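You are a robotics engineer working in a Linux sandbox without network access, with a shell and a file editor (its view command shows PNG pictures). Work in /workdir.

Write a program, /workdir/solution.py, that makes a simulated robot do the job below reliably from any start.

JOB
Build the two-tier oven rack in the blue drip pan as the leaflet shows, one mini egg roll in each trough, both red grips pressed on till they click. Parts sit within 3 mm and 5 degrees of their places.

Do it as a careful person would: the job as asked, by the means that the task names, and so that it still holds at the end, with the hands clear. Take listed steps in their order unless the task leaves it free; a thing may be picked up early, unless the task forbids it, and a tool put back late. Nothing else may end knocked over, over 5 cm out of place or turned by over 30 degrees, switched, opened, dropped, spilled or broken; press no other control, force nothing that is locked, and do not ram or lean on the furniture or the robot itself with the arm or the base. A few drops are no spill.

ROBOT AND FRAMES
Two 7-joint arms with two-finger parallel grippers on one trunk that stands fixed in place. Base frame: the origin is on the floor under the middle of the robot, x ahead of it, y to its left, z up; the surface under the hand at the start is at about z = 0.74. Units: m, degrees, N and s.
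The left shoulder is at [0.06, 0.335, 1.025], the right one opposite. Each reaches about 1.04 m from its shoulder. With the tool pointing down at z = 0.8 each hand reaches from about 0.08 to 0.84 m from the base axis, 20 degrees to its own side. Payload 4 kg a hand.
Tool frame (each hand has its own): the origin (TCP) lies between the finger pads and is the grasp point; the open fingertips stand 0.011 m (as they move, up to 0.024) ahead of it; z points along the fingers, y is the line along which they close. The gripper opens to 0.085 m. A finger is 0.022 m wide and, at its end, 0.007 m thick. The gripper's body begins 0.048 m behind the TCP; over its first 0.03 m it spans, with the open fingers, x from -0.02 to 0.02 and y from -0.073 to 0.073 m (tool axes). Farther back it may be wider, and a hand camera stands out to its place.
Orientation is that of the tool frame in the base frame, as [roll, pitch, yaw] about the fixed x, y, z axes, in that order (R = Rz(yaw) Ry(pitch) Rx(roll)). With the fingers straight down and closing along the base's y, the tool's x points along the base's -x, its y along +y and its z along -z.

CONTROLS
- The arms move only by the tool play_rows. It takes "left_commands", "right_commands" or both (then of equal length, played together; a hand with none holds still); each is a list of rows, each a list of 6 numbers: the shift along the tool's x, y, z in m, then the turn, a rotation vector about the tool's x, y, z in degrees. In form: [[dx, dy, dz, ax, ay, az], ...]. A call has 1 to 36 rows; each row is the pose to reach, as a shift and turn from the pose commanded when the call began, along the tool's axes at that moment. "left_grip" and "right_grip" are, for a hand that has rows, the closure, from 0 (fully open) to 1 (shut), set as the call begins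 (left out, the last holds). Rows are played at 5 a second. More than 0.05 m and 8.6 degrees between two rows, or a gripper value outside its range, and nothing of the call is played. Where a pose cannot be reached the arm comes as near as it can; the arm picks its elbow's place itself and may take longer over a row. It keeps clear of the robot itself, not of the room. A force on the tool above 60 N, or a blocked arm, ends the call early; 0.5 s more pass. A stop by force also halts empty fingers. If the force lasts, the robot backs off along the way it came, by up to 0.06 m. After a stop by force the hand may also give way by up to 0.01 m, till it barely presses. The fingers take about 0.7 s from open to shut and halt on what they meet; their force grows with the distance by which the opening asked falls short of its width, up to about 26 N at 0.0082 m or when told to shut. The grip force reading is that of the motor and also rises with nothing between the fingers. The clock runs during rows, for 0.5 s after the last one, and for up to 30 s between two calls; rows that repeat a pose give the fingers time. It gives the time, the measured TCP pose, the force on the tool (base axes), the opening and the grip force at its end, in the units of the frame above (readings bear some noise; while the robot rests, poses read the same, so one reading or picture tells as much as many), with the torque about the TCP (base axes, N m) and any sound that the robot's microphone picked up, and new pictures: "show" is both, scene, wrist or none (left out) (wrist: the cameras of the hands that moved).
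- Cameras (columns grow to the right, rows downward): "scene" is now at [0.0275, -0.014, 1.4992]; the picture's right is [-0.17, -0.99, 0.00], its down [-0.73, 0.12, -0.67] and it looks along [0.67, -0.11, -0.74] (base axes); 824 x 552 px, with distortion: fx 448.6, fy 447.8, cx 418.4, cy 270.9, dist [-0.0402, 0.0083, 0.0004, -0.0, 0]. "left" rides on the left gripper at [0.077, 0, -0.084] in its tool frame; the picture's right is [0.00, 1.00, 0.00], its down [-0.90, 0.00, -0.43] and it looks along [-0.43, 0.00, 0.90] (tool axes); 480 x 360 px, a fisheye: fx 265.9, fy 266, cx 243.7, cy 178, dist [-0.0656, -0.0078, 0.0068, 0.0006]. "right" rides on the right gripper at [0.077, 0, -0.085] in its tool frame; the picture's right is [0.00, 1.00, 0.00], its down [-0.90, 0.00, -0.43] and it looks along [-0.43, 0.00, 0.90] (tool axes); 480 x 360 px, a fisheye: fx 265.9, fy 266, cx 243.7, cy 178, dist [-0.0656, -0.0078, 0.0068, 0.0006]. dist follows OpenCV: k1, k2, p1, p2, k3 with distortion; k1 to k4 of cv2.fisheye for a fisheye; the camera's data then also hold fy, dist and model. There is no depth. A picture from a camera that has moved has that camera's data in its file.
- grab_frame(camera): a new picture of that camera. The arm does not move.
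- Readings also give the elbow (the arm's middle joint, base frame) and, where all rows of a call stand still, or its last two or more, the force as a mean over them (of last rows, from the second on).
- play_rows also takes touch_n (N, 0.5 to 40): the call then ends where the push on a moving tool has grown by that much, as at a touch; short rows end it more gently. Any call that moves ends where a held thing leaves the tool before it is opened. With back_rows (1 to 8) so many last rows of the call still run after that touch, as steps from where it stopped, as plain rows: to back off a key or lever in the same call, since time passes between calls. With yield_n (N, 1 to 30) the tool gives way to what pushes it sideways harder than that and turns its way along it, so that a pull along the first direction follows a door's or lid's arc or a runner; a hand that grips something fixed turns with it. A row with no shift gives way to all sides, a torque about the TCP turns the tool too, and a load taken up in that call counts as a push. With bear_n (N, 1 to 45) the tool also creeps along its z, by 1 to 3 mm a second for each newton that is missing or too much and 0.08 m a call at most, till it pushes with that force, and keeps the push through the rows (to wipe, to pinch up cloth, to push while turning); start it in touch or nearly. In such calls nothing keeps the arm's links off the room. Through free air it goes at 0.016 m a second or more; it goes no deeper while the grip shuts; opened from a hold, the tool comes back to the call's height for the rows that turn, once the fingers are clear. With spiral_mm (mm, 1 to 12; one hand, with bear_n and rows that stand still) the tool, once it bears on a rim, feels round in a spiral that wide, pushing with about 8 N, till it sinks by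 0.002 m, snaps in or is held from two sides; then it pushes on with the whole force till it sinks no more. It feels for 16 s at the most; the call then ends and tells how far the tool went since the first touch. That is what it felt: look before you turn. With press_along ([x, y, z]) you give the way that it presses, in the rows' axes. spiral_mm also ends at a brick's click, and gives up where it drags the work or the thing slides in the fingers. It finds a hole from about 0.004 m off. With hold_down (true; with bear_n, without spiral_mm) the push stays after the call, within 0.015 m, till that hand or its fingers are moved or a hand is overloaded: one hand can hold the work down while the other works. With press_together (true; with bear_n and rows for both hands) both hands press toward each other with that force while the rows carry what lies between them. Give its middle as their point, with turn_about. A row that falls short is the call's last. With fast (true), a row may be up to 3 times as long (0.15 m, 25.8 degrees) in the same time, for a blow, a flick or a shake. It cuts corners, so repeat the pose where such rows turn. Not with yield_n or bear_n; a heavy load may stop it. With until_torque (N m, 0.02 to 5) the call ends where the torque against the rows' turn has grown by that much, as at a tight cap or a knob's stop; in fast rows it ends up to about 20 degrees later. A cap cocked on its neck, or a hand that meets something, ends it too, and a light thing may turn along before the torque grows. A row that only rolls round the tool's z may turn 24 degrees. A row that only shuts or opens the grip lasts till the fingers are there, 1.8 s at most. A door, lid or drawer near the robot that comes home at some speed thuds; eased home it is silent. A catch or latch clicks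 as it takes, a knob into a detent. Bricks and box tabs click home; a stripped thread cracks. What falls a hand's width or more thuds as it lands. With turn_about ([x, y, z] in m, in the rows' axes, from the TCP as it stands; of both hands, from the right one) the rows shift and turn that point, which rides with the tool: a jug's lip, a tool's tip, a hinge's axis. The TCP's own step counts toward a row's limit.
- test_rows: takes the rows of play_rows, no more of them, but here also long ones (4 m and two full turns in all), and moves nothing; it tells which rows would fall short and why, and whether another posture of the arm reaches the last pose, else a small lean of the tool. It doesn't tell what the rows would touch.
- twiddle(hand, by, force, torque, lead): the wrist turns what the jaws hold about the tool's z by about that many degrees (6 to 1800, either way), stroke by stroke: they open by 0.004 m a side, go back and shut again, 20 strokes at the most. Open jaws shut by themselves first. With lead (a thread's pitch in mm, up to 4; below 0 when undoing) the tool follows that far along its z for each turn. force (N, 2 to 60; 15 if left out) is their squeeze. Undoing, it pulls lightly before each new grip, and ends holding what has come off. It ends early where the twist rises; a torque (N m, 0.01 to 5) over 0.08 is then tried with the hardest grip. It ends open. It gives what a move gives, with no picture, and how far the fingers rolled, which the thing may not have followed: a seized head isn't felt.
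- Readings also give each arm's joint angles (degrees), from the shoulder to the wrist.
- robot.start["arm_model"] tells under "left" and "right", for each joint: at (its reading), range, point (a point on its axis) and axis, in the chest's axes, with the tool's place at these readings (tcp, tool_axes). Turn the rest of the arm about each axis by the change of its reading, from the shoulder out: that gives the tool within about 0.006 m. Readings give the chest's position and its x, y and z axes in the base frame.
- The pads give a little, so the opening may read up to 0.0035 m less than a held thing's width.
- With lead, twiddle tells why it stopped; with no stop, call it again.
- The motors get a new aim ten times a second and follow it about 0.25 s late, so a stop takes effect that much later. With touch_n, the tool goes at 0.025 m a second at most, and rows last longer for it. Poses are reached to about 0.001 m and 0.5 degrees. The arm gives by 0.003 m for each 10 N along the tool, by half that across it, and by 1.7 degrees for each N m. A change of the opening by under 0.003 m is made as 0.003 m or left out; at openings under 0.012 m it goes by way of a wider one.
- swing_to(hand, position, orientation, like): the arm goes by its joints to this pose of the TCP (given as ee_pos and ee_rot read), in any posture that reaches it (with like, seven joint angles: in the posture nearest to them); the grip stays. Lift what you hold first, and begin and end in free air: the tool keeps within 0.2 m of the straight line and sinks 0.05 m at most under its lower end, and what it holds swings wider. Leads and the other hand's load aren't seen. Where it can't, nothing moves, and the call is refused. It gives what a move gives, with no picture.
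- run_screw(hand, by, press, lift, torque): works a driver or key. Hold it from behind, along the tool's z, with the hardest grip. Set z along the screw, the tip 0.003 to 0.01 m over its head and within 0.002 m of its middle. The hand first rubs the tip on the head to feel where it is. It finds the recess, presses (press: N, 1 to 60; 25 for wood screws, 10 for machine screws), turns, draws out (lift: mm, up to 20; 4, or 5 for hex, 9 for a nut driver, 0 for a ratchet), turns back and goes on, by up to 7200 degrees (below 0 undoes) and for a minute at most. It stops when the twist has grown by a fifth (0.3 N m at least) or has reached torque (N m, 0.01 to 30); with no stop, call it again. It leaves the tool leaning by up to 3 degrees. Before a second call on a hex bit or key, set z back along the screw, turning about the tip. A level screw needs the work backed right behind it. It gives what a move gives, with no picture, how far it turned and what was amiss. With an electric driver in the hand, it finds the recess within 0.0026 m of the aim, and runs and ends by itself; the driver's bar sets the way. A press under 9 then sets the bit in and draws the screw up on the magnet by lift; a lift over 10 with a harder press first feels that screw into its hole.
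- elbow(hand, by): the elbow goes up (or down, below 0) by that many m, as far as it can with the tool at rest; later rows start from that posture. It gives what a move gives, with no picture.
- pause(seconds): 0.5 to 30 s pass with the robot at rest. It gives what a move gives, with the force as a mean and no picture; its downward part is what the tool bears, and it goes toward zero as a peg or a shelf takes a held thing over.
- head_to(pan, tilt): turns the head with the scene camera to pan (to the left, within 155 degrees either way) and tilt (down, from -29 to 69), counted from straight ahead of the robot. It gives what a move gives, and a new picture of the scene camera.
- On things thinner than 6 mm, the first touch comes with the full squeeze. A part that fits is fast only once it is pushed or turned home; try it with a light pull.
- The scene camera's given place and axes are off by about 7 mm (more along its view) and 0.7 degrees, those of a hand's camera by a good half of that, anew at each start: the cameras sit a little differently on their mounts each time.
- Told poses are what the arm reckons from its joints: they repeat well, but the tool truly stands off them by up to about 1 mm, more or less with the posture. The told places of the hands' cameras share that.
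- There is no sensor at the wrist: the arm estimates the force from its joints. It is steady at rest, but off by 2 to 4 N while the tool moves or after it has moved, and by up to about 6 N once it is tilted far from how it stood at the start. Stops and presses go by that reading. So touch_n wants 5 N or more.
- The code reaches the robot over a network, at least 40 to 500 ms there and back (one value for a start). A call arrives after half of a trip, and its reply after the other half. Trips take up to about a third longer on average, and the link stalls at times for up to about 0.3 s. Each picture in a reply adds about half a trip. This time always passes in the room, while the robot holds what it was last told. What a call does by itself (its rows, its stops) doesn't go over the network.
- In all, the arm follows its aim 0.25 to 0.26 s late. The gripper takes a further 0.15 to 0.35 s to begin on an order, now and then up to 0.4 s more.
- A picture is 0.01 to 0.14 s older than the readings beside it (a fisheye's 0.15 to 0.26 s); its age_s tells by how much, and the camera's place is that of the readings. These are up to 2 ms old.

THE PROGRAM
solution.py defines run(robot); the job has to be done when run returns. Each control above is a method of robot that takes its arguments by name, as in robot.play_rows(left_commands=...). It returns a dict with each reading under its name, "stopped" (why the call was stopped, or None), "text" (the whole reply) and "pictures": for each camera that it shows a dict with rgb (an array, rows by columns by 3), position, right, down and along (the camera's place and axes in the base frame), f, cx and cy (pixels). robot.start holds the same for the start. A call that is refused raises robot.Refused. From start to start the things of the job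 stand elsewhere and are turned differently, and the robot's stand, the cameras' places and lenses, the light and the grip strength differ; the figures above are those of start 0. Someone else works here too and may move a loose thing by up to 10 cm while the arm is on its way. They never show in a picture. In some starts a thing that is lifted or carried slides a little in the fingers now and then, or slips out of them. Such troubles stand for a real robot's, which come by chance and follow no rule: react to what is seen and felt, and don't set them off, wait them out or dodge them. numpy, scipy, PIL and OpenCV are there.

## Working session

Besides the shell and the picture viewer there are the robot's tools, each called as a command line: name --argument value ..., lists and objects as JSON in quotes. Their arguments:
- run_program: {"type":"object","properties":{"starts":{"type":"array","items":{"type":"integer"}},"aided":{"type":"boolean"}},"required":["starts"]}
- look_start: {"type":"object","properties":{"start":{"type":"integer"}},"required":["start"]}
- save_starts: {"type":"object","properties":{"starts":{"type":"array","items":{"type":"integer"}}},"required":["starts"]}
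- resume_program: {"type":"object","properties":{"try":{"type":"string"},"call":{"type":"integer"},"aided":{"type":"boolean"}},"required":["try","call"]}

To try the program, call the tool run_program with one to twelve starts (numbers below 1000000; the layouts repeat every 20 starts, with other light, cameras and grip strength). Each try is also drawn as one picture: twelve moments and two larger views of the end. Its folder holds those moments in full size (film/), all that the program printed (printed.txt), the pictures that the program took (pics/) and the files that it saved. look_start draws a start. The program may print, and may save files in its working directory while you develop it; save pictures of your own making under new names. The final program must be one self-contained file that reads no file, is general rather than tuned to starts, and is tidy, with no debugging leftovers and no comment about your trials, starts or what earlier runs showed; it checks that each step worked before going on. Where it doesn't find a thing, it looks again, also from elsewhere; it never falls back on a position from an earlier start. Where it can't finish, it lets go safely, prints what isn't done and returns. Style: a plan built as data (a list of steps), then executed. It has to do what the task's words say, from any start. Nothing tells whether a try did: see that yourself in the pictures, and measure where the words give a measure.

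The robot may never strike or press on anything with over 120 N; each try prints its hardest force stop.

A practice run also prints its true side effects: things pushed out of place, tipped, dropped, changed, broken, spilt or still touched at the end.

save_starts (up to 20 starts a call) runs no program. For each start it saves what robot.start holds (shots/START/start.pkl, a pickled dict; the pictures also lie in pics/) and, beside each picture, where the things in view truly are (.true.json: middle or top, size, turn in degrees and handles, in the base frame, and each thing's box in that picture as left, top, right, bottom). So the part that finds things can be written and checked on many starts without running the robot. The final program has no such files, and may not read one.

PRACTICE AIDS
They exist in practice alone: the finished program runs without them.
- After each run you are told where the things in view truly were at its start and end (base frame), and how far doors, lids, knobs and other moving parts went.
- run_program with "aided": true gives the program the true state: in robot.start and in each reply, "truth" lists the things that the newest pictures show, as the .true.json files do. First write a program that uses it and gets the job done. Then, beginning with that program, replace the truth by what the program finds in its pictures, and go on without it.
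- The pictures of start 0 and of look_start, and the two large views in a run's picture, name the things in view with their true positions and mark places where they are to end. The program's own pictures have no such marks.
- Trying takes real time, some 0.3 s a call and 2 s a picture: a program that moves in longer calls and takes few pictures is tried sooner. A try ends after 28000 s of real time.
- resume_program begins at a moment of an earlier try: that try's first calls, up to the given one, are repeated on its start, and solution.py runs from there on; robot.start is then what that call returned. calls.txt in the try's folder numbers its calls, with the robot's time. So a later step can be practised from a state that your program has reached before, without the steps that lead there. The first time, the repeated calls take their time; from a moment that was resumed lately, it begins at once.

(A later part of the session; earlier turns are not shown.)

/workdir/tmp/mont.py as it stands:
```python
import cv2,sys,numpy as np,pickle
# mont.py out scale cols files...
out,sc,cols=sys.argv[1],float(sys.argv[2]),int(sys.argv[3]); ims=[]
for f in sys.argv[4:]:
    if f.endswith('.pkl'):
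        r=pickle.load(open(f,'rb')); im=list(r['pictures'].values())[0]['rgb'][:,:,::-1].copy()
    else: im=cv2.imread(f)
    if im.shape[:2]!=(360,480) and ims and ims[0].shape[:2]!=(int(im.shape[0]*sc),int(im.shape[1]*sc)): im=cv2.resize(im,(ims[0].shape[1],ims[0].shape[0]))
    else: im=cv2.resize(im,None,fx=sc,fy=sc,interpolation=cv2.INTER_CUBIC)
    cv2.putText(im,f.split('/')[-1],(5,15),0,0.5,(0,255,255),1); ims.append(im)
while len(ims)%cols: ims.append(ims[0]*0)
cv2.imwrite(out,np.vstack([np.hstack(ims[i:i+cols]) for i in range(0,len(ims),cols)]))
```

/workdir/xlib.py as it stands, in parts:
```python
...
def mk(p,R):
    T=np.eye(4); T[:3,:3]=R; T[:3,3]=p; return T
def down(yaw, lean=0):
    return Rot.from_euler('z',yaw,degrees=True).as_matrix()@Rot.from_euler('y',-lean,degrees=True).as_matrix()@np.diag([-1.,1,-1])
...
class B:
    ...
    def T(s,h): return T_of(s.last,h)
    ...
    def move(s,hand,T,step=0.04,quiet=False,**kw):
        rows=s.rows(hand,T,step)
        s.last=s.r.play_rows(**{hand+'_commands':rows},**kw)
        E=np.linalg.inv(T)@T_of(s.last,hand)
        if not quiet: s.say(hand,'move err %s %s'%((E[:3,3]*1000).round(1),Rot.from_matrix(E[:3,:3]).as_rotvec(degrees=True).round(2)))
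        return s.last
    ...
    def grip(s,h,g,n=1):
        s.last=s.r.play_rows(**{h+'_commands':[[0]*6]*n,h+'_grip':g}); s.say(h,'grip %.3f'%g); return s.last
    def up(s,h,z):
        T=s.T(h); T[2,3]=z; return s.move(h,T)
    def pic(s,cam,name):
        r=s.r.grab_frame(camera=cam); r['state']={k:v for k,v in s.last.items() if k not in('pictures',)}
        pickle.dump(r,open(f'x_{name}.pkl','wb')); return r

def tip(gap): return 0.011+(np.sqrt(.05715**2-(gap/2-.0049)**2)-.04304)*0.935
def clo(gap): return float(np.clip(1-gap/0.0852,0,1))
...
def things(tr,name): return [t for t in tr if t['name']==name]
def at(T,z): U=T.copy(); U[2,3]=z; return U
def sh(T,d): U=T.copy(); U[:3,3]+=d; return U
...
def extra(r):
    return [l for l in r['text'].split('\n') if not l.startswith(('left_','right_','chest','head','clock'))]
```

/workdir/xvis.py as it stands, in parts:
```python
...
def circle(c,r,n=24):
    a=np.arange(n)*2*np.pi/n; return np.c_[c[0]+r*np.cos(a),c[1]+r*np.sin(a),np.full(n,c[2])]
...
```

View /workdir/runs/008_start0/film.png

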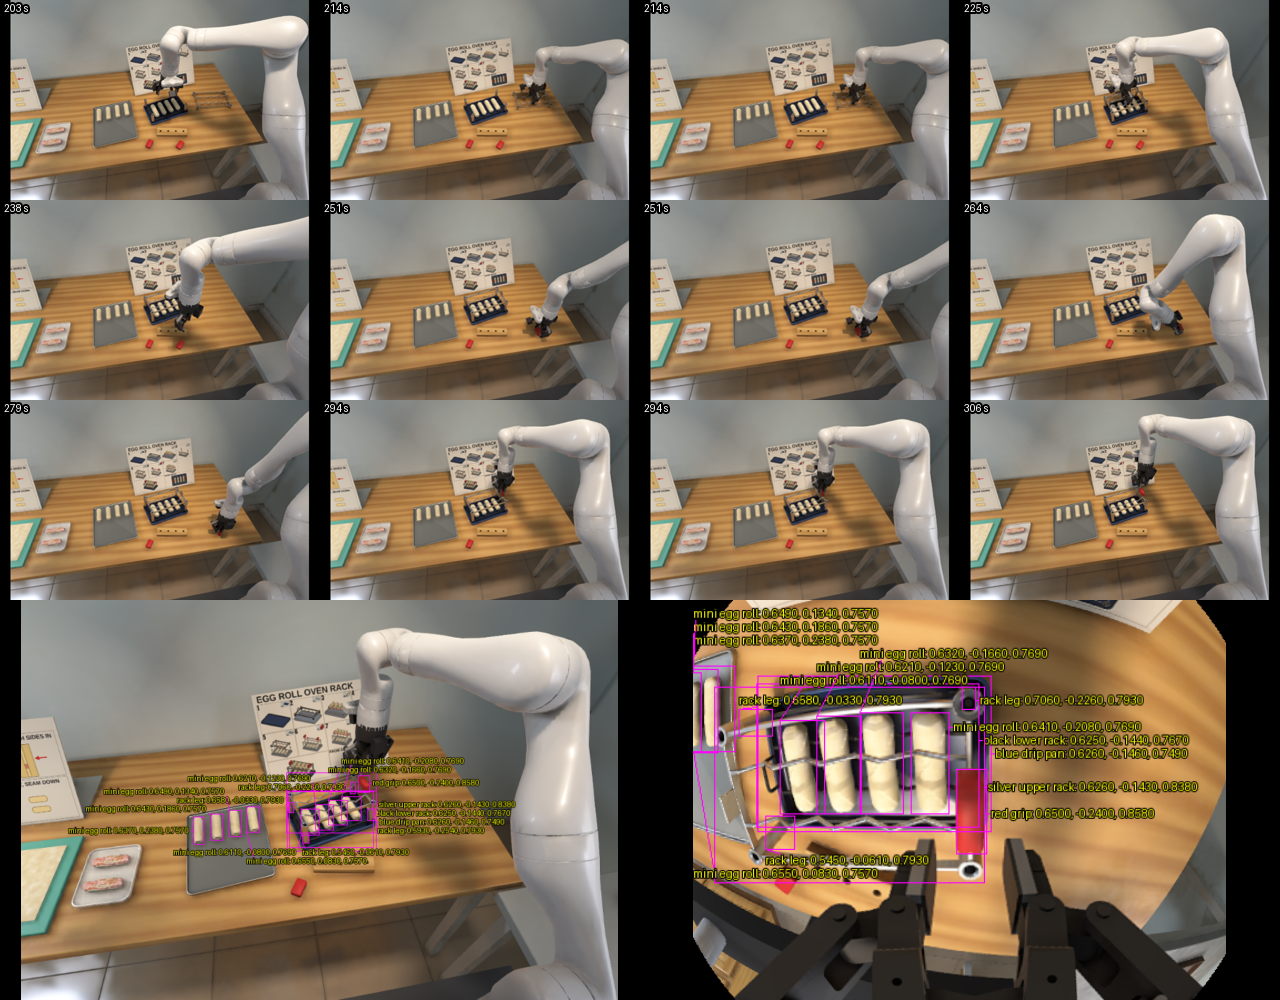

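View /workdir/tmp/a.png

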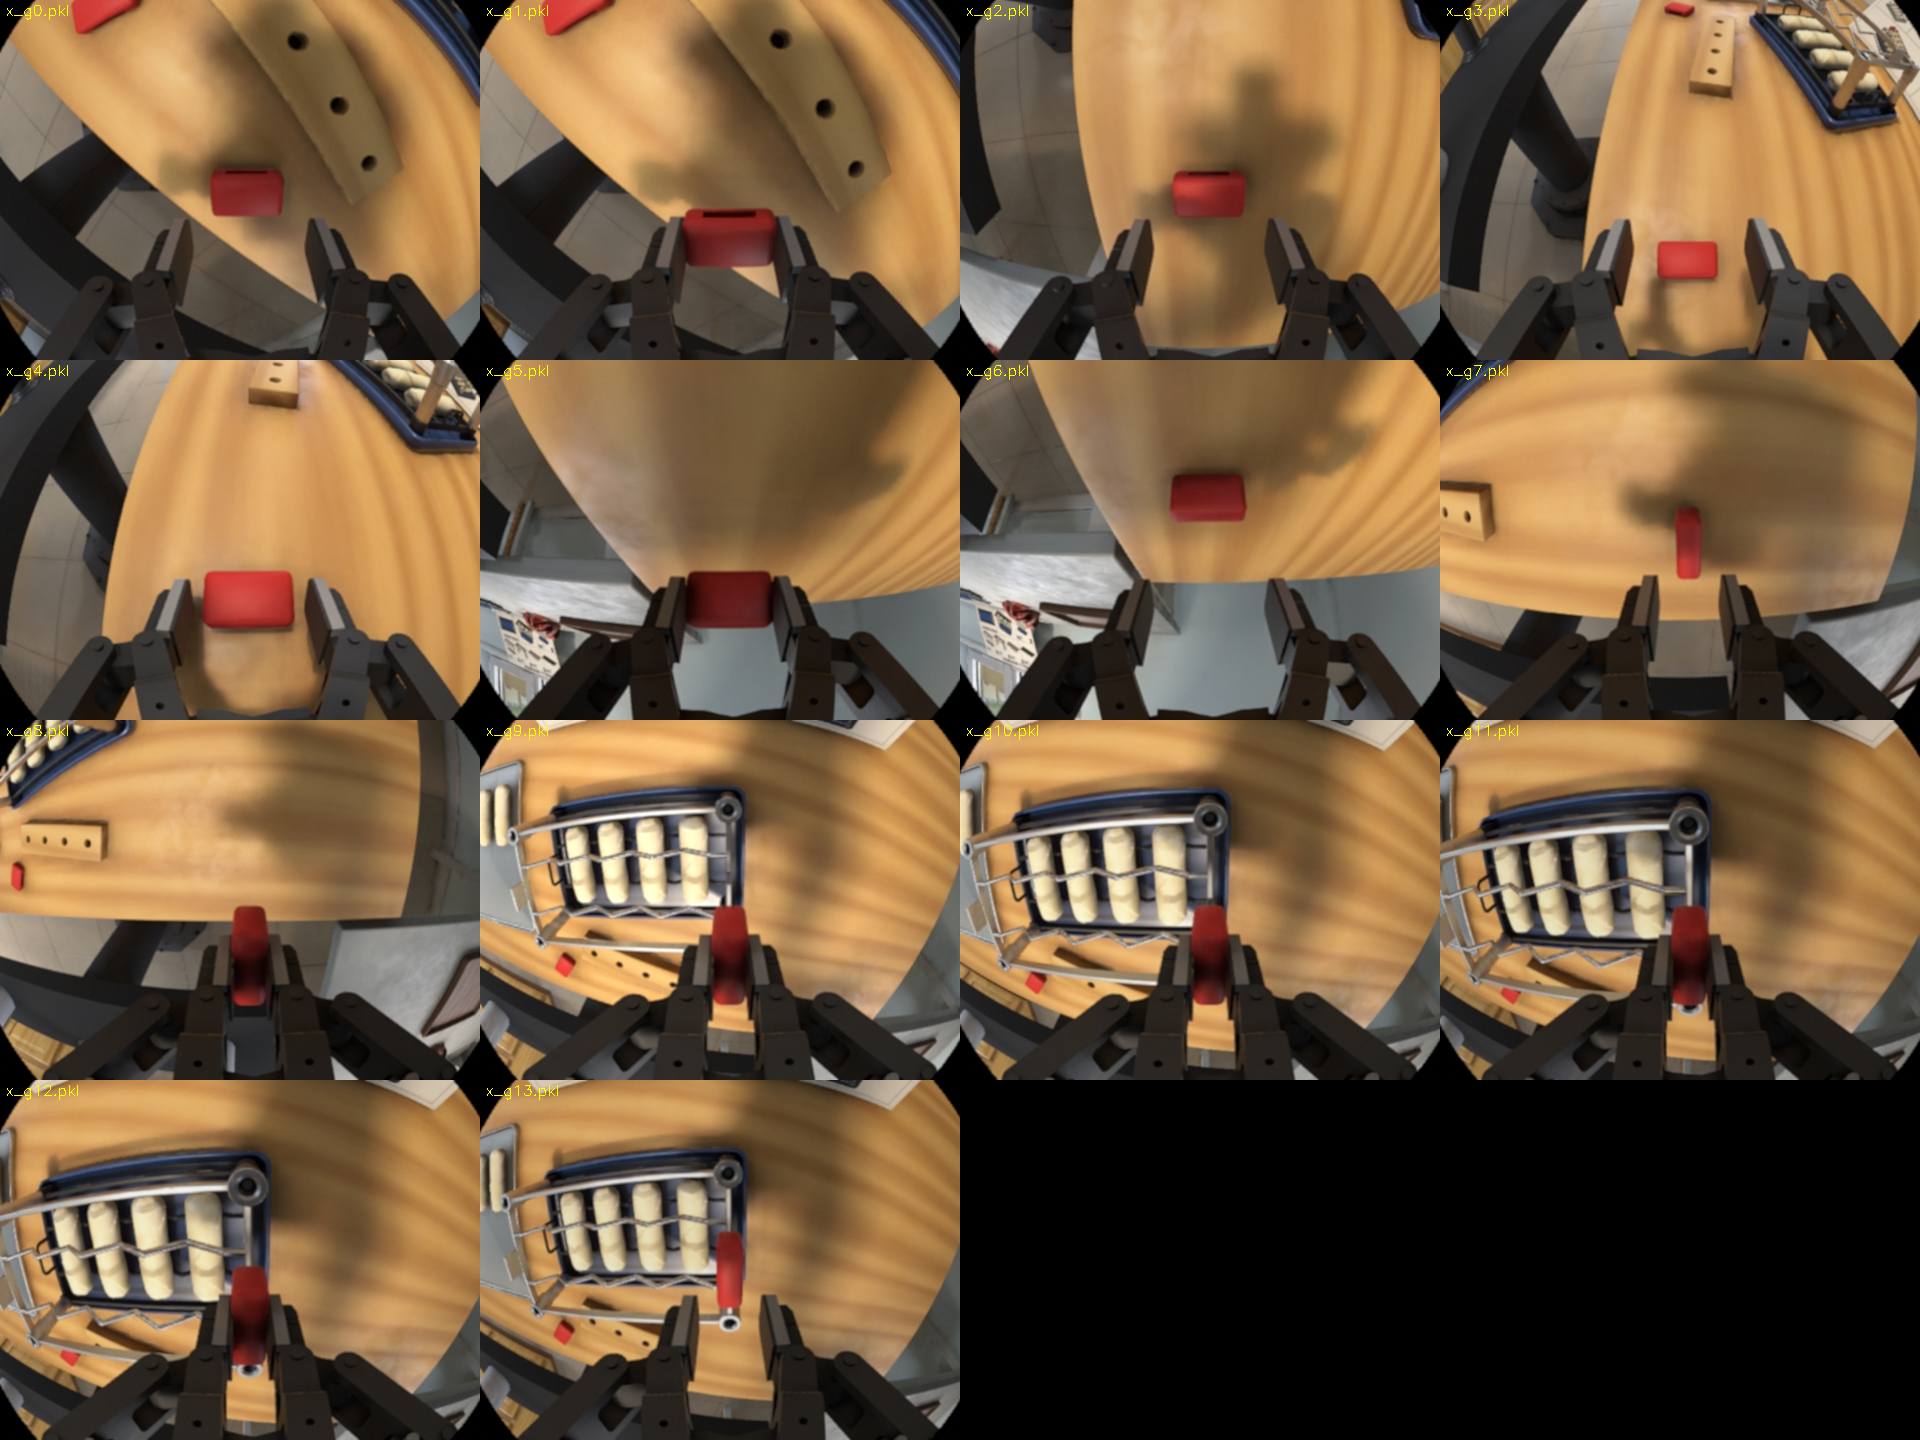

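```bash
cd /workdir; tail -30 runs/008_start0/calls.txt | cut -c1-400; python -c "
import pickle
r=pickle.load(open('runs/008_start0/x_g13.pkl','rb')); print(r['state']['text'])
r=pickle.load(open('runs/008_start0/x_g12.pkl','rb')); print(r['state']['text']); print(r['state'].keys())"
```

```text
151 257.4 s play_rows
152 257.7 s grab_frame
153 259.9 s play_rows
154 261.1 s play_rows
155 264.5 s play_rows
156 264.8 s grab_frame
157 268.2 s play_rows
158 269.6 s play_rows
159 271.0 s play_rows
160 271.3 s grab_frame
161 275.0 s play_rows
162 275.4 s grab_frame
163 277.1 s play_rows
164 278.7 s play_rows
165 280.7 s play_rows
166 281.0 s grab_frame
167 283.7 s play_rows
168 284.0 s grab_frame
169 286.1 s play_rows
170 286.4 s grab_frame
171 290.4 s play_rows
172 290.6 s grab_frame
173 293.6 s play_rows
174 296.4 s play_rows
175 299.2 s play_rows
176 302.0 s play_rows
177 302.3 s grab_frame
178 304.3 s play_rows
179 305.7 s play_rows
180 305.9 s grab_frame
clock: 305.7
left_ee_pos: [0.348, 0.4997, 1.0006]
left_ee_rot: [-179.9, 0.0, -179.9]
left_ft_force: [-0.8, -1.1, -0.3]
left_ft_torque: [0.23, -0.19, 0.09]
left_finger_gap: 0.0852
left_gripper_force: 0.1
left_joint angles: [-80.7, 59.3, -114.4, 106.8, 52.9, 101.1, 143.4]
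left_elbow: [0.1041, 0.6869, 1.244]
right_ee_pos: [0.6495, -0.241, 0.925]
right_ee_rot: [-179.9, -0.2, 13.3]
right_ft_force: [0.6, -0.6, 0.9]
right_ft_torque: [0.1, 0.05, 0.17]
right_finger_gap: 0.03
right_gripper_force: 0.1
right_joint angles: [-1.2, 46.3, -21.2, 61.8, 15.7, 74.3, -4.8]
right_elbow: [0.3632, -0.342, 1.3172]
right joints allow a turn about the tool's z of: [200.0, -200.0]
chest position: [0.0, -0.0001, 1.0248]
chest axes: [[1.0, 0.0, 0.0], [0.0, 1.0, 0.0], [0.0, 0.0, 1.0]]
head pan, tilt: [-9.5, 47.6]
clock: 302.0
left_ee_pos: [0.3475, 0.4998, 1.0008]
left_ee_rot: [-179.9, 0.1, -179.9]
left_ft_force: [-0.4, -0.4, -0.4]
left_mean force: [-0.54, -0.39, -0.47]
left_ft_torque: [0.03, -0.17, 0.0]
left_finger_gap: 0.0852
left_gripper_force: 0.1
left_joint angles: [-80.7, 59.3, -114.4, 106.8, 52.9, 101.1, 143.4]
left_elbow: [0.1041, 0.6869, 1.244]
right_ee_pos: [0.6503, -0.2414, 0.876]
right_ee_rot: [-180.0, -0.6, 13.3]
right_ft_force: [-3.0, -2.1, 24.8]
right_mean force: [-3.19, -1.99, 24.32]
right_ft_torque: [-0.03, 0.35, 0.17]
right_finger_gap: 0.016
right_gripper_force: 25.7
right_joint angles: [-1.5, 48.8, -21.0, 66.5, 17.0, 67.0, -6.0]
right_elbow: [0.3749, -0.344, 1.3037]
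right joints allow a turn about the tool's z of: [210.0, -200.0]
chest position: [-0.0005, 0.0, 1.0248]
chest axes: [[1.0, 0.0, 0.0006], [0.0, 1.0, -0.0001], [-0.0006, 0.0001, 1.0]]
head pan, tilt: [-9.5, 47.6]
dict_keys(['stopped', 'text', 'clock', 'left_ee_pos', 'left_ee_rot', 'left_ft_force', 'left_mean force', 'left_ft_torque', 'left_finger_gap', 'left_gripper_force', 'left_joint angles', 'left_elbow', 'right_ee_pos', 'right_ee_rot', 'right_ft_force', 'right_mean force', 'right_ft_torque', 'right_finger_gap', 'right_gripper_force', 'right_joint angles', 'right_elbow', "right joints allow a turn about the tool's z of", 'chest position', 'chest axes', 'head pan, tilt', 'truth'])
```

```bash
cd /workdir; cat tmp/truth.py; ls shots/0 shots/0/pics; cat > tmp/ortho.py <<'E'
import pickle,cv2,numpy as np,json,glob
ims=[]
for s in range(20):
    st=pickle.load(open(f'shots/{s}/start.pkl','rb')); p=st['pictures']['scene']
    res=.0025
    X,Y=np.meshgrid(np.arange(1.05,0.15,-res),np.arange(0.45,-0.75,-res),indexing='ij')
    P=np.stack([X,Y,np.full_like(X,.74)],-1)-p['position']; C=P@np.c_[p['right'],p['down'],p['along']]
    K=np.array([[p['f'],0,p['cx']],[0,p['fy'],p['cy']],[0,0,1]])
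    uv,_=cv2.projectPoints(C.reshape(-1,1,3),np.zeros(3),np.zeros(3),K,np.array(p['dist'],float)); uv=uv.reshape(*X.shape,2).astype(np.float32)
    im=cv2.remap(p['rgb'][:,:,::-1].copy(),uv[...,0],uv[...,1],cv2.INTER_LINEAR)
    f=lambda x,y:(int((0.45-y)/res),int((1.05-x)/res))
    cv2.circle(im,f(.06,-.335),int(.71/res),(0,255,0),1); cv2.circle(im,f(.06,.335),int(.71/res),(255,255,0),1)
    tr=json.load(open(glob.glob(f'shots/{s}/pics/*scene.true.json')[0]))
    tr=tr if isinstance(tr,list) else tr[list(tr)[0]]
    for t in tr:
        c=t['centre']; cv2.circle(im,f(*c[:2]),2,(255,0,255),-1)
    cv2.putText(im,str(s),(5,20),0,.7,(0,255,255),2); ims.append(im)
cv2.imwrite('tmp/a.png',np.vstack([np.hstack(ims[i:i+4]) for i in range(0,20,4)]))
E
python tmp/ortho.py
```

```text
import json,pickle,numpy as np
for i in range(20):
    s=pickle.load(open(f'shots/{i}/start.pkl','rb'))
    th={}
    for c in ['scene','left','right']:
        for t in json.load(open(f'shots/{i}/pics/000_{c}.true.json'))['things']:
            th[(t['name'],tuple(t['centre']))]=t
    print(i,'L',s['left_ee_pos'],s['left_ee_rot'],'R',s['right_ee_pos'],s['right_ee_rot'],s['head pan, tilt'],'f',s['pictures']['scene']['f'],s['pictures']['right']['f'],s['pictures']['left']['f'])
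    out=[]
    for n in ['blue drip pan','black lower rack','silver upper rack','red grip']:
        out.append(n.split()[0]+' '+' '.join(f"({t['centre'][0]},{t['centre'][1]},{t['centre'][2]};{t['yaw']:.0f}"+(f",t{t['tilt']}" if t['tilt'] else '')+")" for k,t in th.items() if k[0]==n))
    print('    ',' | '.join(out))
    for n in ['rack leg','mini egg roll']:
        L=[t for k,t in th.items() if k[0]==n]
        c=np.array([t['centre'] for t in L])
        print('    ',n,len(L),c.mean(0).round(3),set(t['yaw'] for t in L),set(tuple(t['size']) for t in L),end='')
    print('  others',set(k[0] for k in th)-{'blue drip pan','black lower rack','silver upper rack','red grip','rack leg','mini egg roll'})
shots/0:
pics
start.pkl

shots/0/pics:
000_left.json
000_left.png
000_left.true.json
000_right.json
000_right.png
000_right.true.json
000_scene.json
000_scene.png
000_scene.true.jsonTraceback (most recent call last):
  File "/workdir/tmp/ortho.py", line 15, in <module>
    for t in tr:
             ^^
TypeError: 'float' object is not iterable
```

```bash
cd /workdir; sed -i "s/tr=tr if isinstance(tr,list) else tr\[list(tr)\[0\]\]/tr=tr['things']/" tmp/ortho.py; python tmp/ortho.py && python tmp/truth.py | cut -c1-250 | sed 's/{(0.0[0-9, .]*)}//g' | grep -v "^[0-9]"; head -c 1200 shots/0/pics/000_right.true.json
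```

```text
     blue (0.626,-0.146,0.749;-76) | black (0.457,-0.426,0.763;-94) | silver (0.653,-0.443,0.762;-95) | red (0.39,-0.178,0.748;45,t90)
     rack leg 4 [ 0.469 -0.152  0.783] {-99.0}      mini egg roll 8 [0.586 0.153 0.757] {7.0}   others set()
     blue (0.633,-0.178,0.749;-99) | black (0.463,-0.472,0.763;-85) | silver (0.702,-0.498,0.762;-1) | red (0.409,-0.196,0.748;124,t90)
     rack leg 4 [ 0.486 -0.141  0.783] {-86.0}      mini egg roll 8 [0.505 0.087 0.757] {-1.0}   others set()
     blue (0.465,-0.221,0.749;-90) | black (0.295,-0.505,0.763;-88) | silver (0.483,-0.518,0.762;74) | red (0.22,0.092,0.748;-91,t90)
     rack leg 4 [ 0.298 -0.224  0.783] {-128.0}      mini egg roll 8 [0.424 0.098 0.757] {17.0}   others set()
     blue (0.54,-0.193,0.749;-94) | black (0.354,-0.491,0.763;115) | silver (0.545,-0.485,0.762;-90) | red (0.36,-0.269,0.748;63,t90)
     rack leg 4 [ 0.371 -0.123  0.783] {-93.0}      mini egg roll 8 [0.437 0.105 0.757] {-4.0}   others set()
     blue (0.676,-0.161,0.749;-91) | black (0.438,-0.49,0.763;65) | silver (0.693,-0.463,0.762;78) | red (0.549,-0.217,0.748;-57,t90)
     rack leg 4 [ 0.526 -0.076  0.783] {-108.0}      mini egg roll 8 [0.579 0.149 0.757] {5.0}   others set()
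     blue (0.653,-0.139,0.749;-86) | black (0.446,-0.402,0.763;-95) | silver (0.626,-0.39,0.762;-93) | red (0.365,-0.006,0.748;-172,t90)
     rack leg 4 [ 0.493 -0.072  0.783] {-119.0}      mini egg roll 8 [0.574 0.164 0.757] {8.0}   others set()
     blue (0.687,-0.332,0.749;87) | black (0.516,-0.549,0.763;-85) | silver (0.8,-0.602,0.762;16) | red (0.537,-0.391,0.748;-47,t90)
     rack leg 4 [ 0.49  -0.256  0.783] {-78.0}      mini egg roll 8 [ 0.62  -0.     0.757] {-22.0}   others set()
     blue (0.601,-0.116,0.749;-91) | black (0.454,-0.416,0.763;100) | silver (0.646,-0.366,0.762;-96) | red (0.428,0.005,0.748;-159,t90)
     rack leg 4 [ 0.433 -0.127  0.783] {-75.0}      mini egg roll 8 [0.548 0.182 0.757] {-7.0}   others set()
     blue (0.645,-0.128,0.749;-85) | black (0.447,-0.421,0.763;-83) | silver (0.642,-0.406,0.762;-81) | red (0.4,-0.026,0.748;-61,t90)
     rack leg 4 [ 0.478 -0.072  0.783] {-88.0}      mini egg roll 8 [0.544 0.182 0.757] {15.0}   others set()
     blue (0.622,-0.18,0.749;-88) | black (0.5,-0.506,0.763;-84) | silver (0.667,-0.509,0.762;-89) | red (0.412,-0.154,0.748;-34,t90)
     rack leg 4 [ 0.489 -0.201  0.783] {-95.0}      mini egg roll 8 [0.552 0.107 0.757] {9.0}   others set()
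     blue (0.588,-0.281,0.749;-98) | black (0.424,-0.541,0.763;85) | silver (0.69,-0.562,0.762;-180) | red (0.375,-0.391,0.748;88,t90)
     rack leg 4 [ 0.432 -0.269  0.783] {-83.0}      mini egg roll 8 [0.491 0.059 0.757] {-12.0}   others set()
     blue (0.619,-0.092,0.749;-98) | black (0.485,-0.353,0.763;87) | silver (0.658,-0.352,0.762;87) | red (0.37,-0.302,0.748;39,t90)
     rack leg 4 [ 0.469 -0.13   0.783] {-82.0}      mini egg roll 8 [0.566 0.214 0.757] {-3.0}   others set()
     blue (0.622,-0.124,0.749;-85) | black (0.464,-0.421,0.763;99) | silver (0.634,-0.373,0.762;-88) | red (0.416,0.007,0.748;-161,t90)
     rack leg 4 [ 0.48  -0.145  0.783] {-98.0}      mini egg roll 8 [0.588 0.186 0.757] {10.0}   others set()
     blue (0.555,-0.107,0.749;-87) | black (0.449,-0.435,0.763;-82) | silver (0.659,-0.392,0.762;-114) | red (0.43,-0.255,0.748;-67,t90)
     rack leg 4 [ 0.416 -0.111  0.783] {-89.0}      mini egg roll 8 [0.488 0.192 0.757] {-15.0}   others set()
     blue (0.588,-0.141,0.749;-90) | black (0.408,-0.418,0.763;94) | silver (0.598,-0.424,0.762;-85) | red (0.349,-0.065,0.748;83,t90)
     rack leg 4 [ 0.439 -0.204  0.783] {-100.0}      mini egg roll 8 [0.526 0.172 0.757] {-1.0}   others set()
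     blue (0.557,-0.148,0.749;-91) | black (0.413,-0.496,0.763;105) | silver (0.595,-0.435,0.762;-90) | red (0.356,-0.089,0.748;-12,t90)
     rack leg 4 [ 0.424 -0.243  0.783] {-83.0}      mini egg roll 8 [0.517 0.132 0.757] {13.0}   others set()
     blue (0.501,-0.231,0.749;-94) | black (0.353,-0.519,0.763;-88) | silver (0.594,-0.537,0.762;-2) | red (0.307,-0.252,0.748;4,t90)
     rack leg 4 [ 0.38  -0.21   0.783] {-90.0}      mini egg roll 8 [0.425 0.074 0.757] {-12.0}   others set()
     blue (0.518,-0.182,0.749;-77) | black (0.349,-0.464,0.763;96) | silver (0.641,-0.488,0.762;167) | red (0.287,0.097,0.748;-147,t90)
     rack leg 4 [ 0.378 -0.166  0.783] {-86.0}      mini egg roll 8 [0.486 0.095 0.757] {-5.0}   others set()
     blue (0.547,-0.271,0.749;100) | black (0.394,-0.53,0.763;21) | silver (0.669,-0.52,0.762;-1) | red (0.33,-0.092,0.748;-146,t90)
     rack leg 4 [ 0.396 -0.236  0.783] {-83.0}      mini egg roll 8 [0.423 0.091 0.757] {-12.0}   others set()
     blue (0.652,-0.171,0.749;-85) | black (0.619,-0.448,0.763;-100) | silver (0.843,-0.492,0.762;1) | red (0.525,-0.278,0.748;-143,t90)
     rack leg 4 [ 0.528 -0.139  0.783] {-90.0}      mini egg roll 8 [0.574 0.103 0.757] {-6.0}   others set()
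{"time_s": 0.0, "things": [{"name": "blue drip pan", "centre": [0.626, -0.146, 0.749], "size": [0.232, 0.148, 0.018], "yaw": -76.0, "tilt": 0, "foot_top_z": [0.74, 0.758], "box": [248, 156, 384, 259]}, {"name": "black lower rack", "centre": [0.457, -0.426, 0.763], "size": [0.218, 0.134, 0.047], "yaw": -94.0, "tilt": 0, "foot_top_z": [0.74, 0.787], "box": [71, 59, 220, 166]}, {"name": "silver upper rack", "centre": [0.653, -0.443, 0.762], "size": [0.218, 0.134, 0.044], "yaw": -95.0, "tilt": 0, "foot_top_z": [0.74, 0.784], "box": [92, 184, 215, 264]}, {"name": "rack leg", "centre": [0.479, -0.093, 0.783], "size": [0.015, 0.015, 0.074], "yaw": -99.0, "tilt": 0, "foot_top_z": [0.746, 0.82], "box": [363, 126, 387, 145]}, {"name": "rack leg", "centre": [0.473, -0.132, 0.783], "size": [0.015, 0.015, 0.074], "yaw": -99.0, "tilt": 0, "foot_top_z": [0.746, 0.82], "box": [340, 119, 363, 139]}, {"name": "rack leg", "centre": [0.466, -0.172, 0.783], "size": [0.015, 0.015, 0.074], "yaw": -99.0, "tilt": 0, "foot_top_z": [0.746, 0.82], "box": [315, 114, 336, 132]}, {"name": "rack leg", "centre": [0.459, -0.211, 0.783], "size": [0.015, 0.015, 0.074], "yaw": -99.0, "tilt": 0, "foot_top_z": [0.746, 0
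```

View /workdir/tmp/a.png

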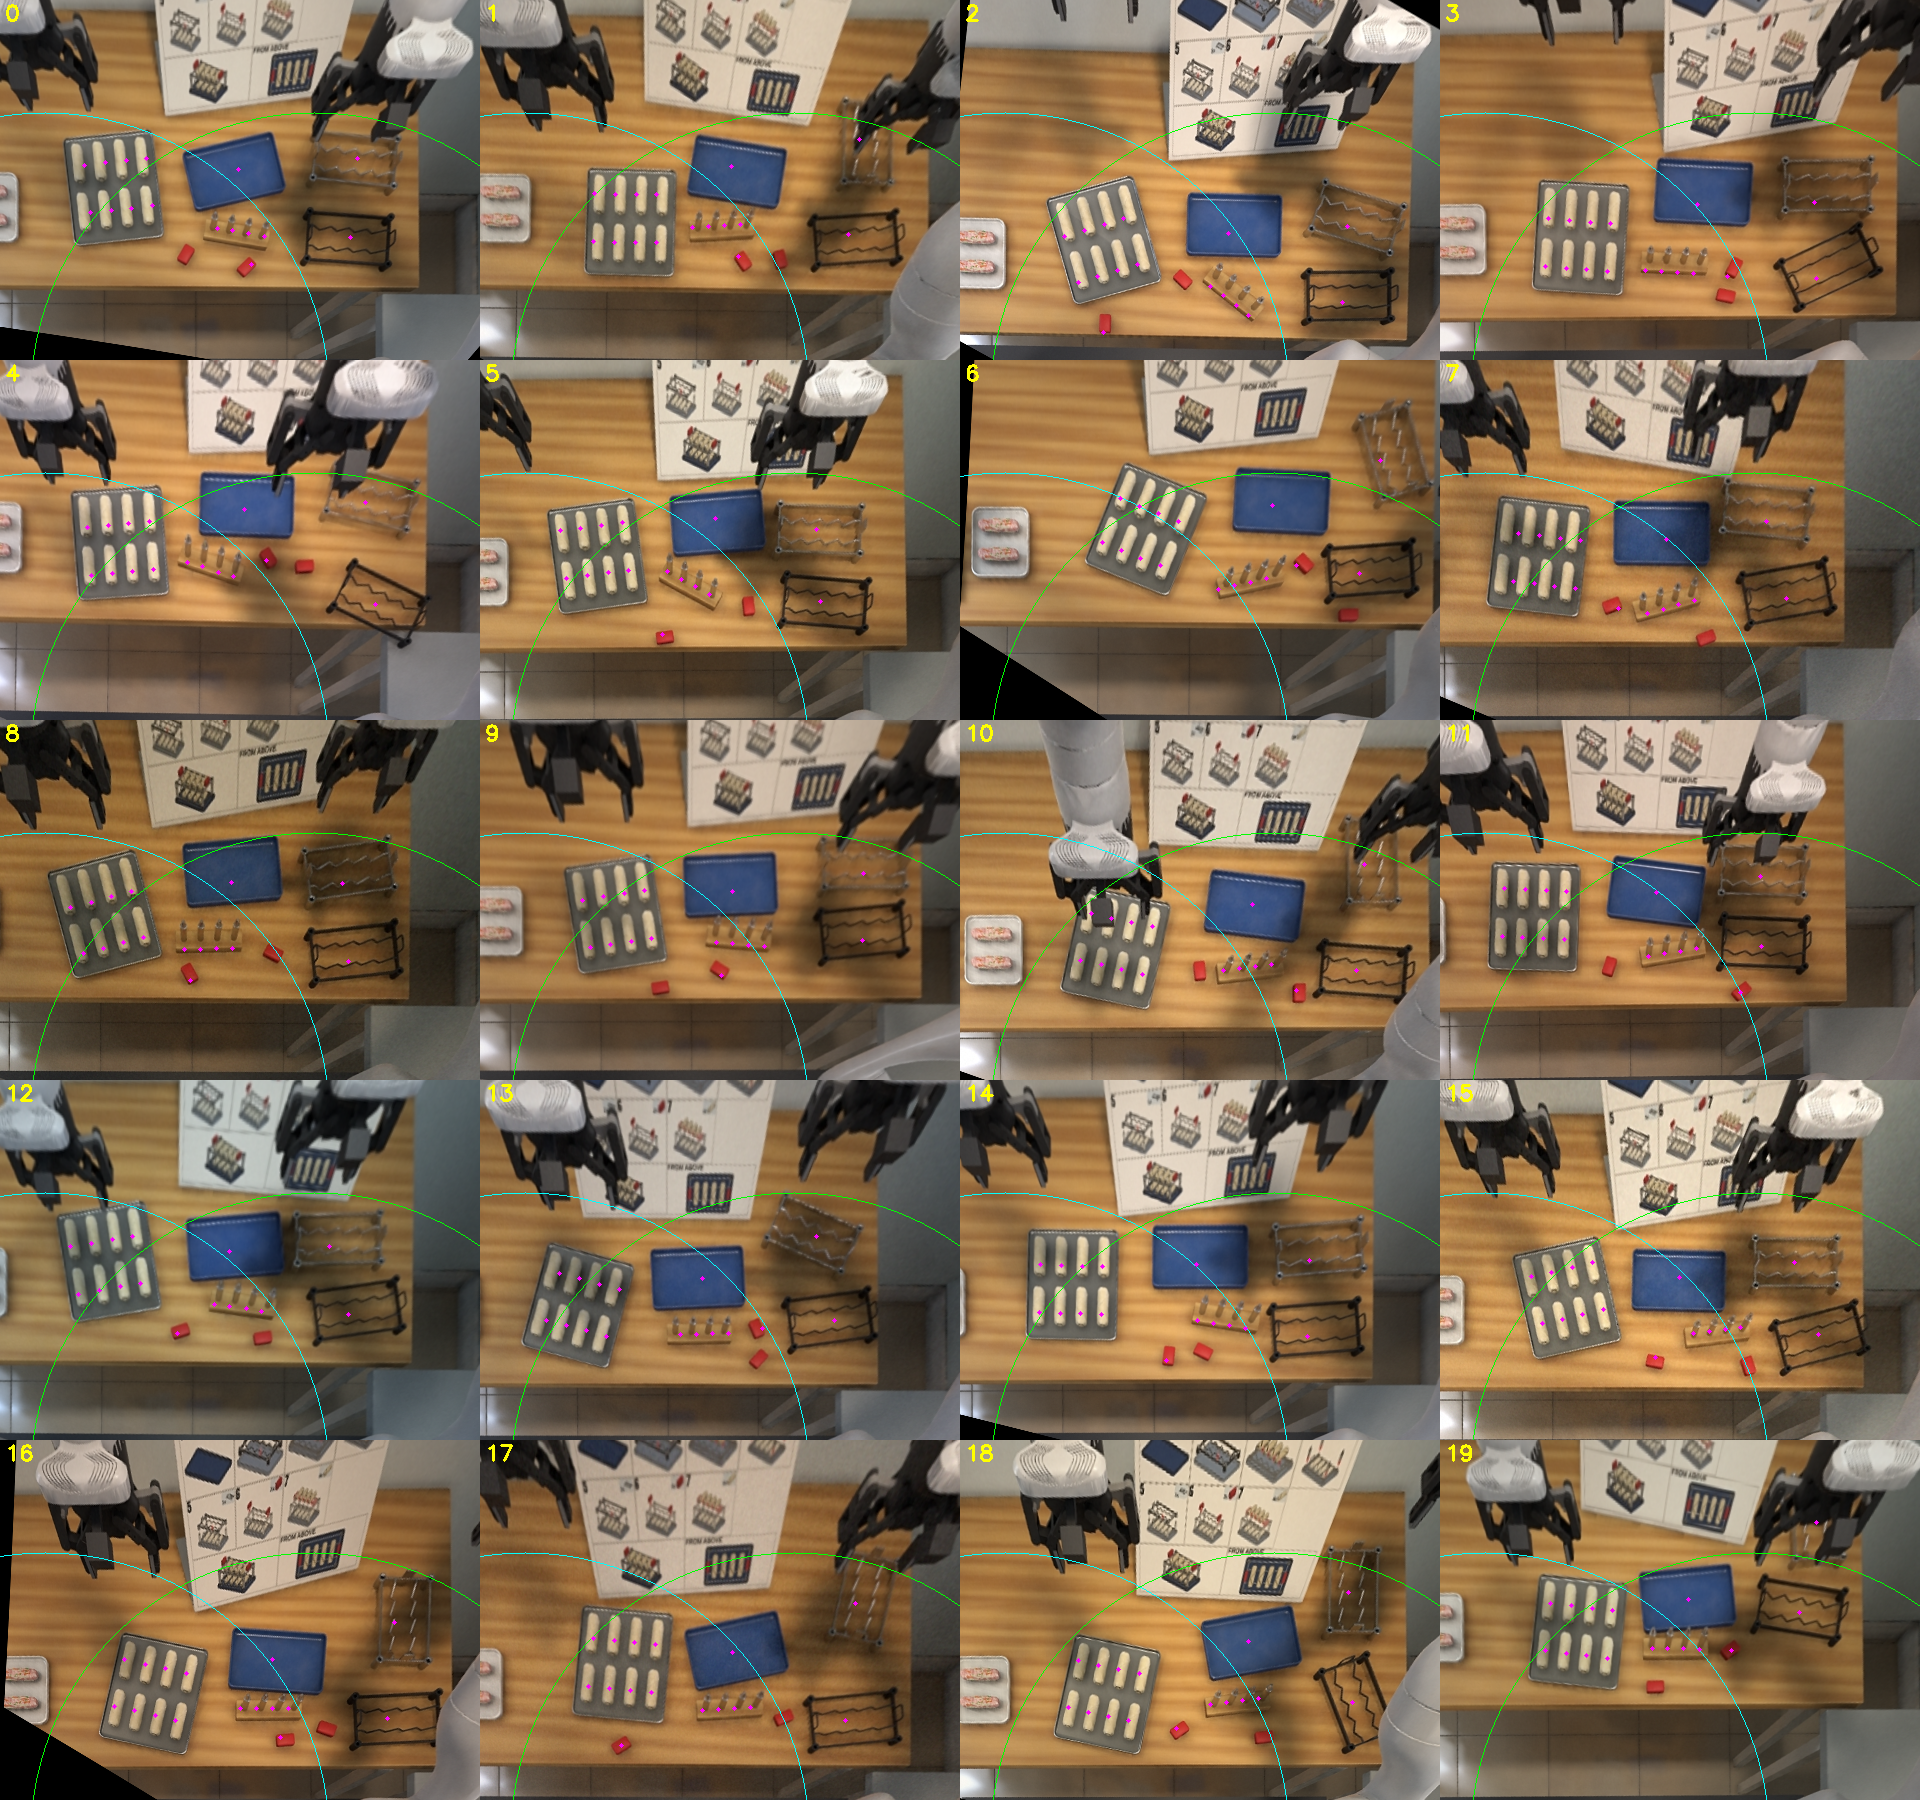

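```bash
cd /workdir; cat > solution.py <<'E'
import sys; sys.path.insert(0,'/workdir')
from xlib import *
def run(robot):
    b=B(robot); h='right'
    def show(r,n,c=None): return [(t['centre'],t['yaw'],t['tilt']) for t in things(r['truth'],n) if c is None or np.linalg.norm(np.array(t['centre'])[:2]-c[:2])<.02]
    def go(T,**k):
        b.move(h,T,quiet=True,**k); b.move(h,T,quiet=True)
    b.last=robot.pause(seconds=.5)
    b.up(h,.92)
    r=b.pic(h,'t0'); print(show(r,'rack leg'),show(r,'black lower rack'))
    c=np.array([.7057,-.2265,.798]); R=down(-10,10)
    G=mk(c-R[:,2]*(tip(.015)-.010),R)
    b.move(h,mk([.6,-.2,.92],down(-90)),quiet=True)
    go(at(G,.90),right_grip=clo(.03)); print(b.last['right_joint angles'],extra(b.last)); b.pic(h,'t1')
    go(at(G,.845)); b.pic(h,'t2')
    go(G); b.grip(h,1)
    for i,d in enumerate([(1.5,0),(0,1.5),(2.5,0),(0,-2.5),(-3.5,0),(0,3.5),(5,0)]):
        S=b.T(h); 
        go(sh(S,[0,0,.026])); b.pic(h,f't3_{i}')
        P=sh(S,[d[0]/1e3,d[1]/1e3,0]); go(sh(P,[0,0,.018]))
        b.move(h,sh(P,[0,0,-.003]),.002,touch_n=8,quiet=True); e=(b.T(h)[:3,3]-S[:3,3])*1e3
        r=b.pic(h,f't4_{i}'); print(d,e.round(1),b.last['right_ft_force'],show(r,'rack leg',c),show(r,'black lower rack'),show(r,'blue drip pan'))
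        if e[2]>4:
            b.last=robot.play_rows(right_commands=[[0]*6]*3,bear_n=8,spiral_mm=6,press_along=list(R.T@[0,0,-1])); e=(b.T(h)[:3,3]-S[:3,3])*1e3
            print(extra(b.last)); r=b.pic(h,f't5_{i}'); print('  spiral',e.round(1),b.last['right_ft_force'],show(r,'rack leg',c),show(r,'black lower rack'))
        go(S)
E
```

```text
(no output)
```

resume_program --try "006_start0" --call 116 --aided true

```text
start 0: the program ran to its end; ended at 317 s after 82 calls; force stops 0; side effects: rack leg0 is still touched; picture: runs/009_start0/film.png
truly, at the start (base frame, m): blue drip pan middle [0.626, -0.146, 0.749], turned -76.0 degrees; black lower rack middle [0.457, -0.426, 0.763], turned -94.0 degrees; silver upper rack middle [0.653, -0.443, 0.762], turned -95.0 degrees; rack leg middle [0.479, -0.093, 0.783], turned -99.0 degrees; rack leg middle [0.473, -0.132, 0.783], turned -99.0 degrees; rack leg middle [0.466, -0.172, 0.783], turned -99.0 degrees; rack leg middle [0.459, -0.211, 0.783], turned -99.0 degrees; mini egg roll middle [0.518, 0.224, 0.757], turned 7.0 degrees; mini egg roll middle [0.524, 0.172, 0.757], turned 7.0 degrees; mini egg roll middle [0.53, 0.121, 0.757], turned 7.0 degrees; mini egg roll middle [0.536, 0.069, 0.757], turned 7.0 degrees; mini egg roll middle [0.637, 0.238, 0.757], turned 7.0 degrees; mini egg roll middle [0.643, 0.186, 0.757], turned 7.0 degrees; mini egg roll middle [0.649, 0.134, 0.757], turned 7.0 degrees; mini egg roll middle [0.655, 0.083, 0.757], turned 7.0 degrees; red grip middle [0.39, -0.178, 0.748], turned 45.0 degrees
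truly, at the end (base frame, m): blue drip pan middle [0.626, -0.145, 0.749], turned -76.0 degrees; black lower rack middle [0.626, -0.143, 0.767], turned -75.0 degrees; silver upper rack middle [0.653, -0.443, 0.762], turned -95.0 degrees; rack leg middle [0.707, -0.224, 0.793], turned -2.0 degrees; rack leg middle [0.657, -0.032, 0.793], turned 0.0 degrees; rack leg middle [0.596, -0.254, 0.793], turned 0.0 degrees; rack leg middle [0.545, -0.061, 0.793], turned 0.0 degrees; mini egg roll middle [0.611, -0.079, 0.769], turned 15.0 degrees; mini egg roll middle [0.622, -0.122, 0.769], turned 15.0 degrees; mini egg roll middle [0.633, -0.165, 0.769], turned 15.0 degrees; mini egg roll middle [0.643, -0.207, 0.769], turned 15.0 degrees; mini egg roll middle [0.637, 0.238, 0.757], turned 7.0 degrees; mini egg roll middle [0.643, 0.186, 0.757], turned 7.0 degrees; mini egg roll middle [0.649, 0.134, 0.757], turned 7.0 degrees; mini egg roll middle [0.655, 0.083, 0.757], turned 7.0 degrees; red grip middle [0.39, -0.178, 0.748], turned 45.0 degrees
 0.793], -1.0, 0)] [([0.625, -0.144, 0.767], -76.0, 0)]
[-10.8, 57.0, -53.9, 62.3, 50.9, 72.4, 132.4] ["right joints allow a turn about the tool's z of: [360.0, -50.0]"]
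grip 1.000 [0.7034, -0.2261, 0.8114] F [0.9, -0.7, 0.5] M [0.2, 0.11, 0.27] gap 0.0148 26.4 None []
(1.5, 0) [ 1.2 -0.1  0. ] [-2.1, -2.5, 7.3] [([0.707, -0.226, 0.793], -2.0, 1)] [([0.626, -0.143, 0.767], -76.0, 0)] [([0.626, -0.146, 0.749], -76.0, 0)]
(0, 1.5) [0.1 0.5 0. ] [-0.2, -4.1, 5.8] [([0.706, -0.225, 0.793], -2.0, 1)] [([0.625, -0.143, 0.767], -76.0, 0)] [([0.626, -0.146, 0.749], -76.0, 0)]
(2.5, 0) [ 2.7  0.7 13.8] [-0.3, -1.3, 1.7] [([0.709, -0.224, 0.807], -2.0, 1)] [([0.625, -0.143, 0.767], -76.0, 0)] [([0.626, -0.146, 0.749], -76.0, 0)]
["right joints allow a turn about the tool's z of: [360.0, -50.0]", 'the right tool went since the first touch: [-0.0029, -0.003, -0.0139]', 'stopped in row 3 (right hand): it sank and bears again, or is held from two sides; the commanded pose is now the measured one']
  spiral [ 0.  -2.5  0.2] [0.8, -0.2, 2.9] [([0.706, -0.227, 0.793], -2.0, 1)] [([0.625, -0.144, 0.767], -76.0, 0)]
(0, -2.5) [ 0.2 -2.7  0.1] [-1.4, -1.7, 4.9] [([0.707, -0.227, 0.793], -2.0, 1)] [([0.626, -0.145, 0.767], -76.0, 0)] [([0.626, -0.146, 0.749], -76.0, 0)]
(-3.5, 0) [-2.9 -0.7 -0.1] [2.1, -1.7, 2.6] [([0.704, -0.225, 0.793], -2.0, 1)] [([0.624, -0.143, 0.767], -76.0, 0)] [([0.626, -0.145, 0.749], -76.0, 0)]
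(0, 3.5) [ 0.6  3.6 13.9] [-1.1, -0.7, 1.4] [([0.708, -0.221, 0.807], -2.0, 1)] [([0.626, -0.143, 0.767], -75.0, 0)] [([0.626, -0.145, 0.749], -76.0, 0)]
["right joints allow a turn about the tool's z of: [360.0, -50.0]", 'the right tool went since the first touch: [-0.0018, -0.003, -0.0138]', 'stopped in row 3 (right hand): it sank and bears again, or is held from two sides; the commanded pose is now the measured one']
  spiral [-1.2  0.6  0. ] [0.2, -1.3, 1.8] [([0.706, -0.224, 0.793], -3.0, 2)] [([0.625, -0.143, 0.767], -76.0, 0)]
(5, 0) [ 6.1  0.2 14. ] [-0.5, -0.4, 2.4] [([0.713, -0.224, 0.807], -2.0, 1)] [([0.626, -0.143, 0.767], -75.0, 0)] [([0.626, -0.145, 0.749], -76.0, 0)]
["right joints allow a turn about the tool's z of: [360.0, -50.0]", 'the right tool went since the first touch: [-0.0052, 0.0001, -0.0138]', 'stopped in row 3 (right hand): it sank and bears again, or is held from two sides; the commanded pose is now the measured one']
  spiral [0.6 0.7 0. ] [-0.5, -1.4, 1.4] [([0.708, -0.224, 0.793], -2.0, 1)] [([0.627, -0.143, 0.767], -75.0, 0)]
```

```bash
cd /workdir; python tmp/mont.py tmp/a.png 1.3 3 runs/009_start0/x_t1.pkl runs/009_start0/x_t2.pkl runs/009_start0/x_t3_0.pkl runs/009_start0/x_t4_0.pkl runs/009_start0/x_t4_2.pkl runs/009_start0/x_t4_6.pkl; ls runs/006_start0/*.pkl | tr '\n' ' '
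```

```text
runs/006_start0/x_e0d.pkl runs/006_start0/x_e1d.pkl runs/006_start0/x_e2d.pkl runs/006_start0/x_e3d.pkl runs/006_start0/x_l0a.pkl runs/006_start0/x_l0b.pkl runs/006_start0/x_l0c.pkl runs/006_start0/x_l0d.pkl runs/006_start0/x_l0e.pkl runs/006_start0/x_l0f.pkl runs/006_start0/x_l1a.pkl runs/006_start0/x_l1b.pkl runs/006_start0/x_l1c.pkl runs/006_start0/x_l1d.pkl runs/006_start0/x_l1e.pkl runs/006_start0/x_l1f.pkl runs/006_start0/x_l2a.pkl runs/006_start0/x_l2b.pkl runs/006_start0/x_l2c.pkl runs/006_start0/x_l2d.pkl runs/006_start0/x_l2e.pkl runs/006_start0/x_l2f.pkl runs/006_start0/x_l3a.pkl runs/006_start0/x_l3b.pkl runs/006_start0/x_l3c.pkl runs/006_start0/x_l3d.pkl runs/006_start0/x_l3e.pkl runs/006_start0/x_l3f.pkl runs/006_start0/x_l5.pkl runs/006_start0/x_prof0.pkl 
```

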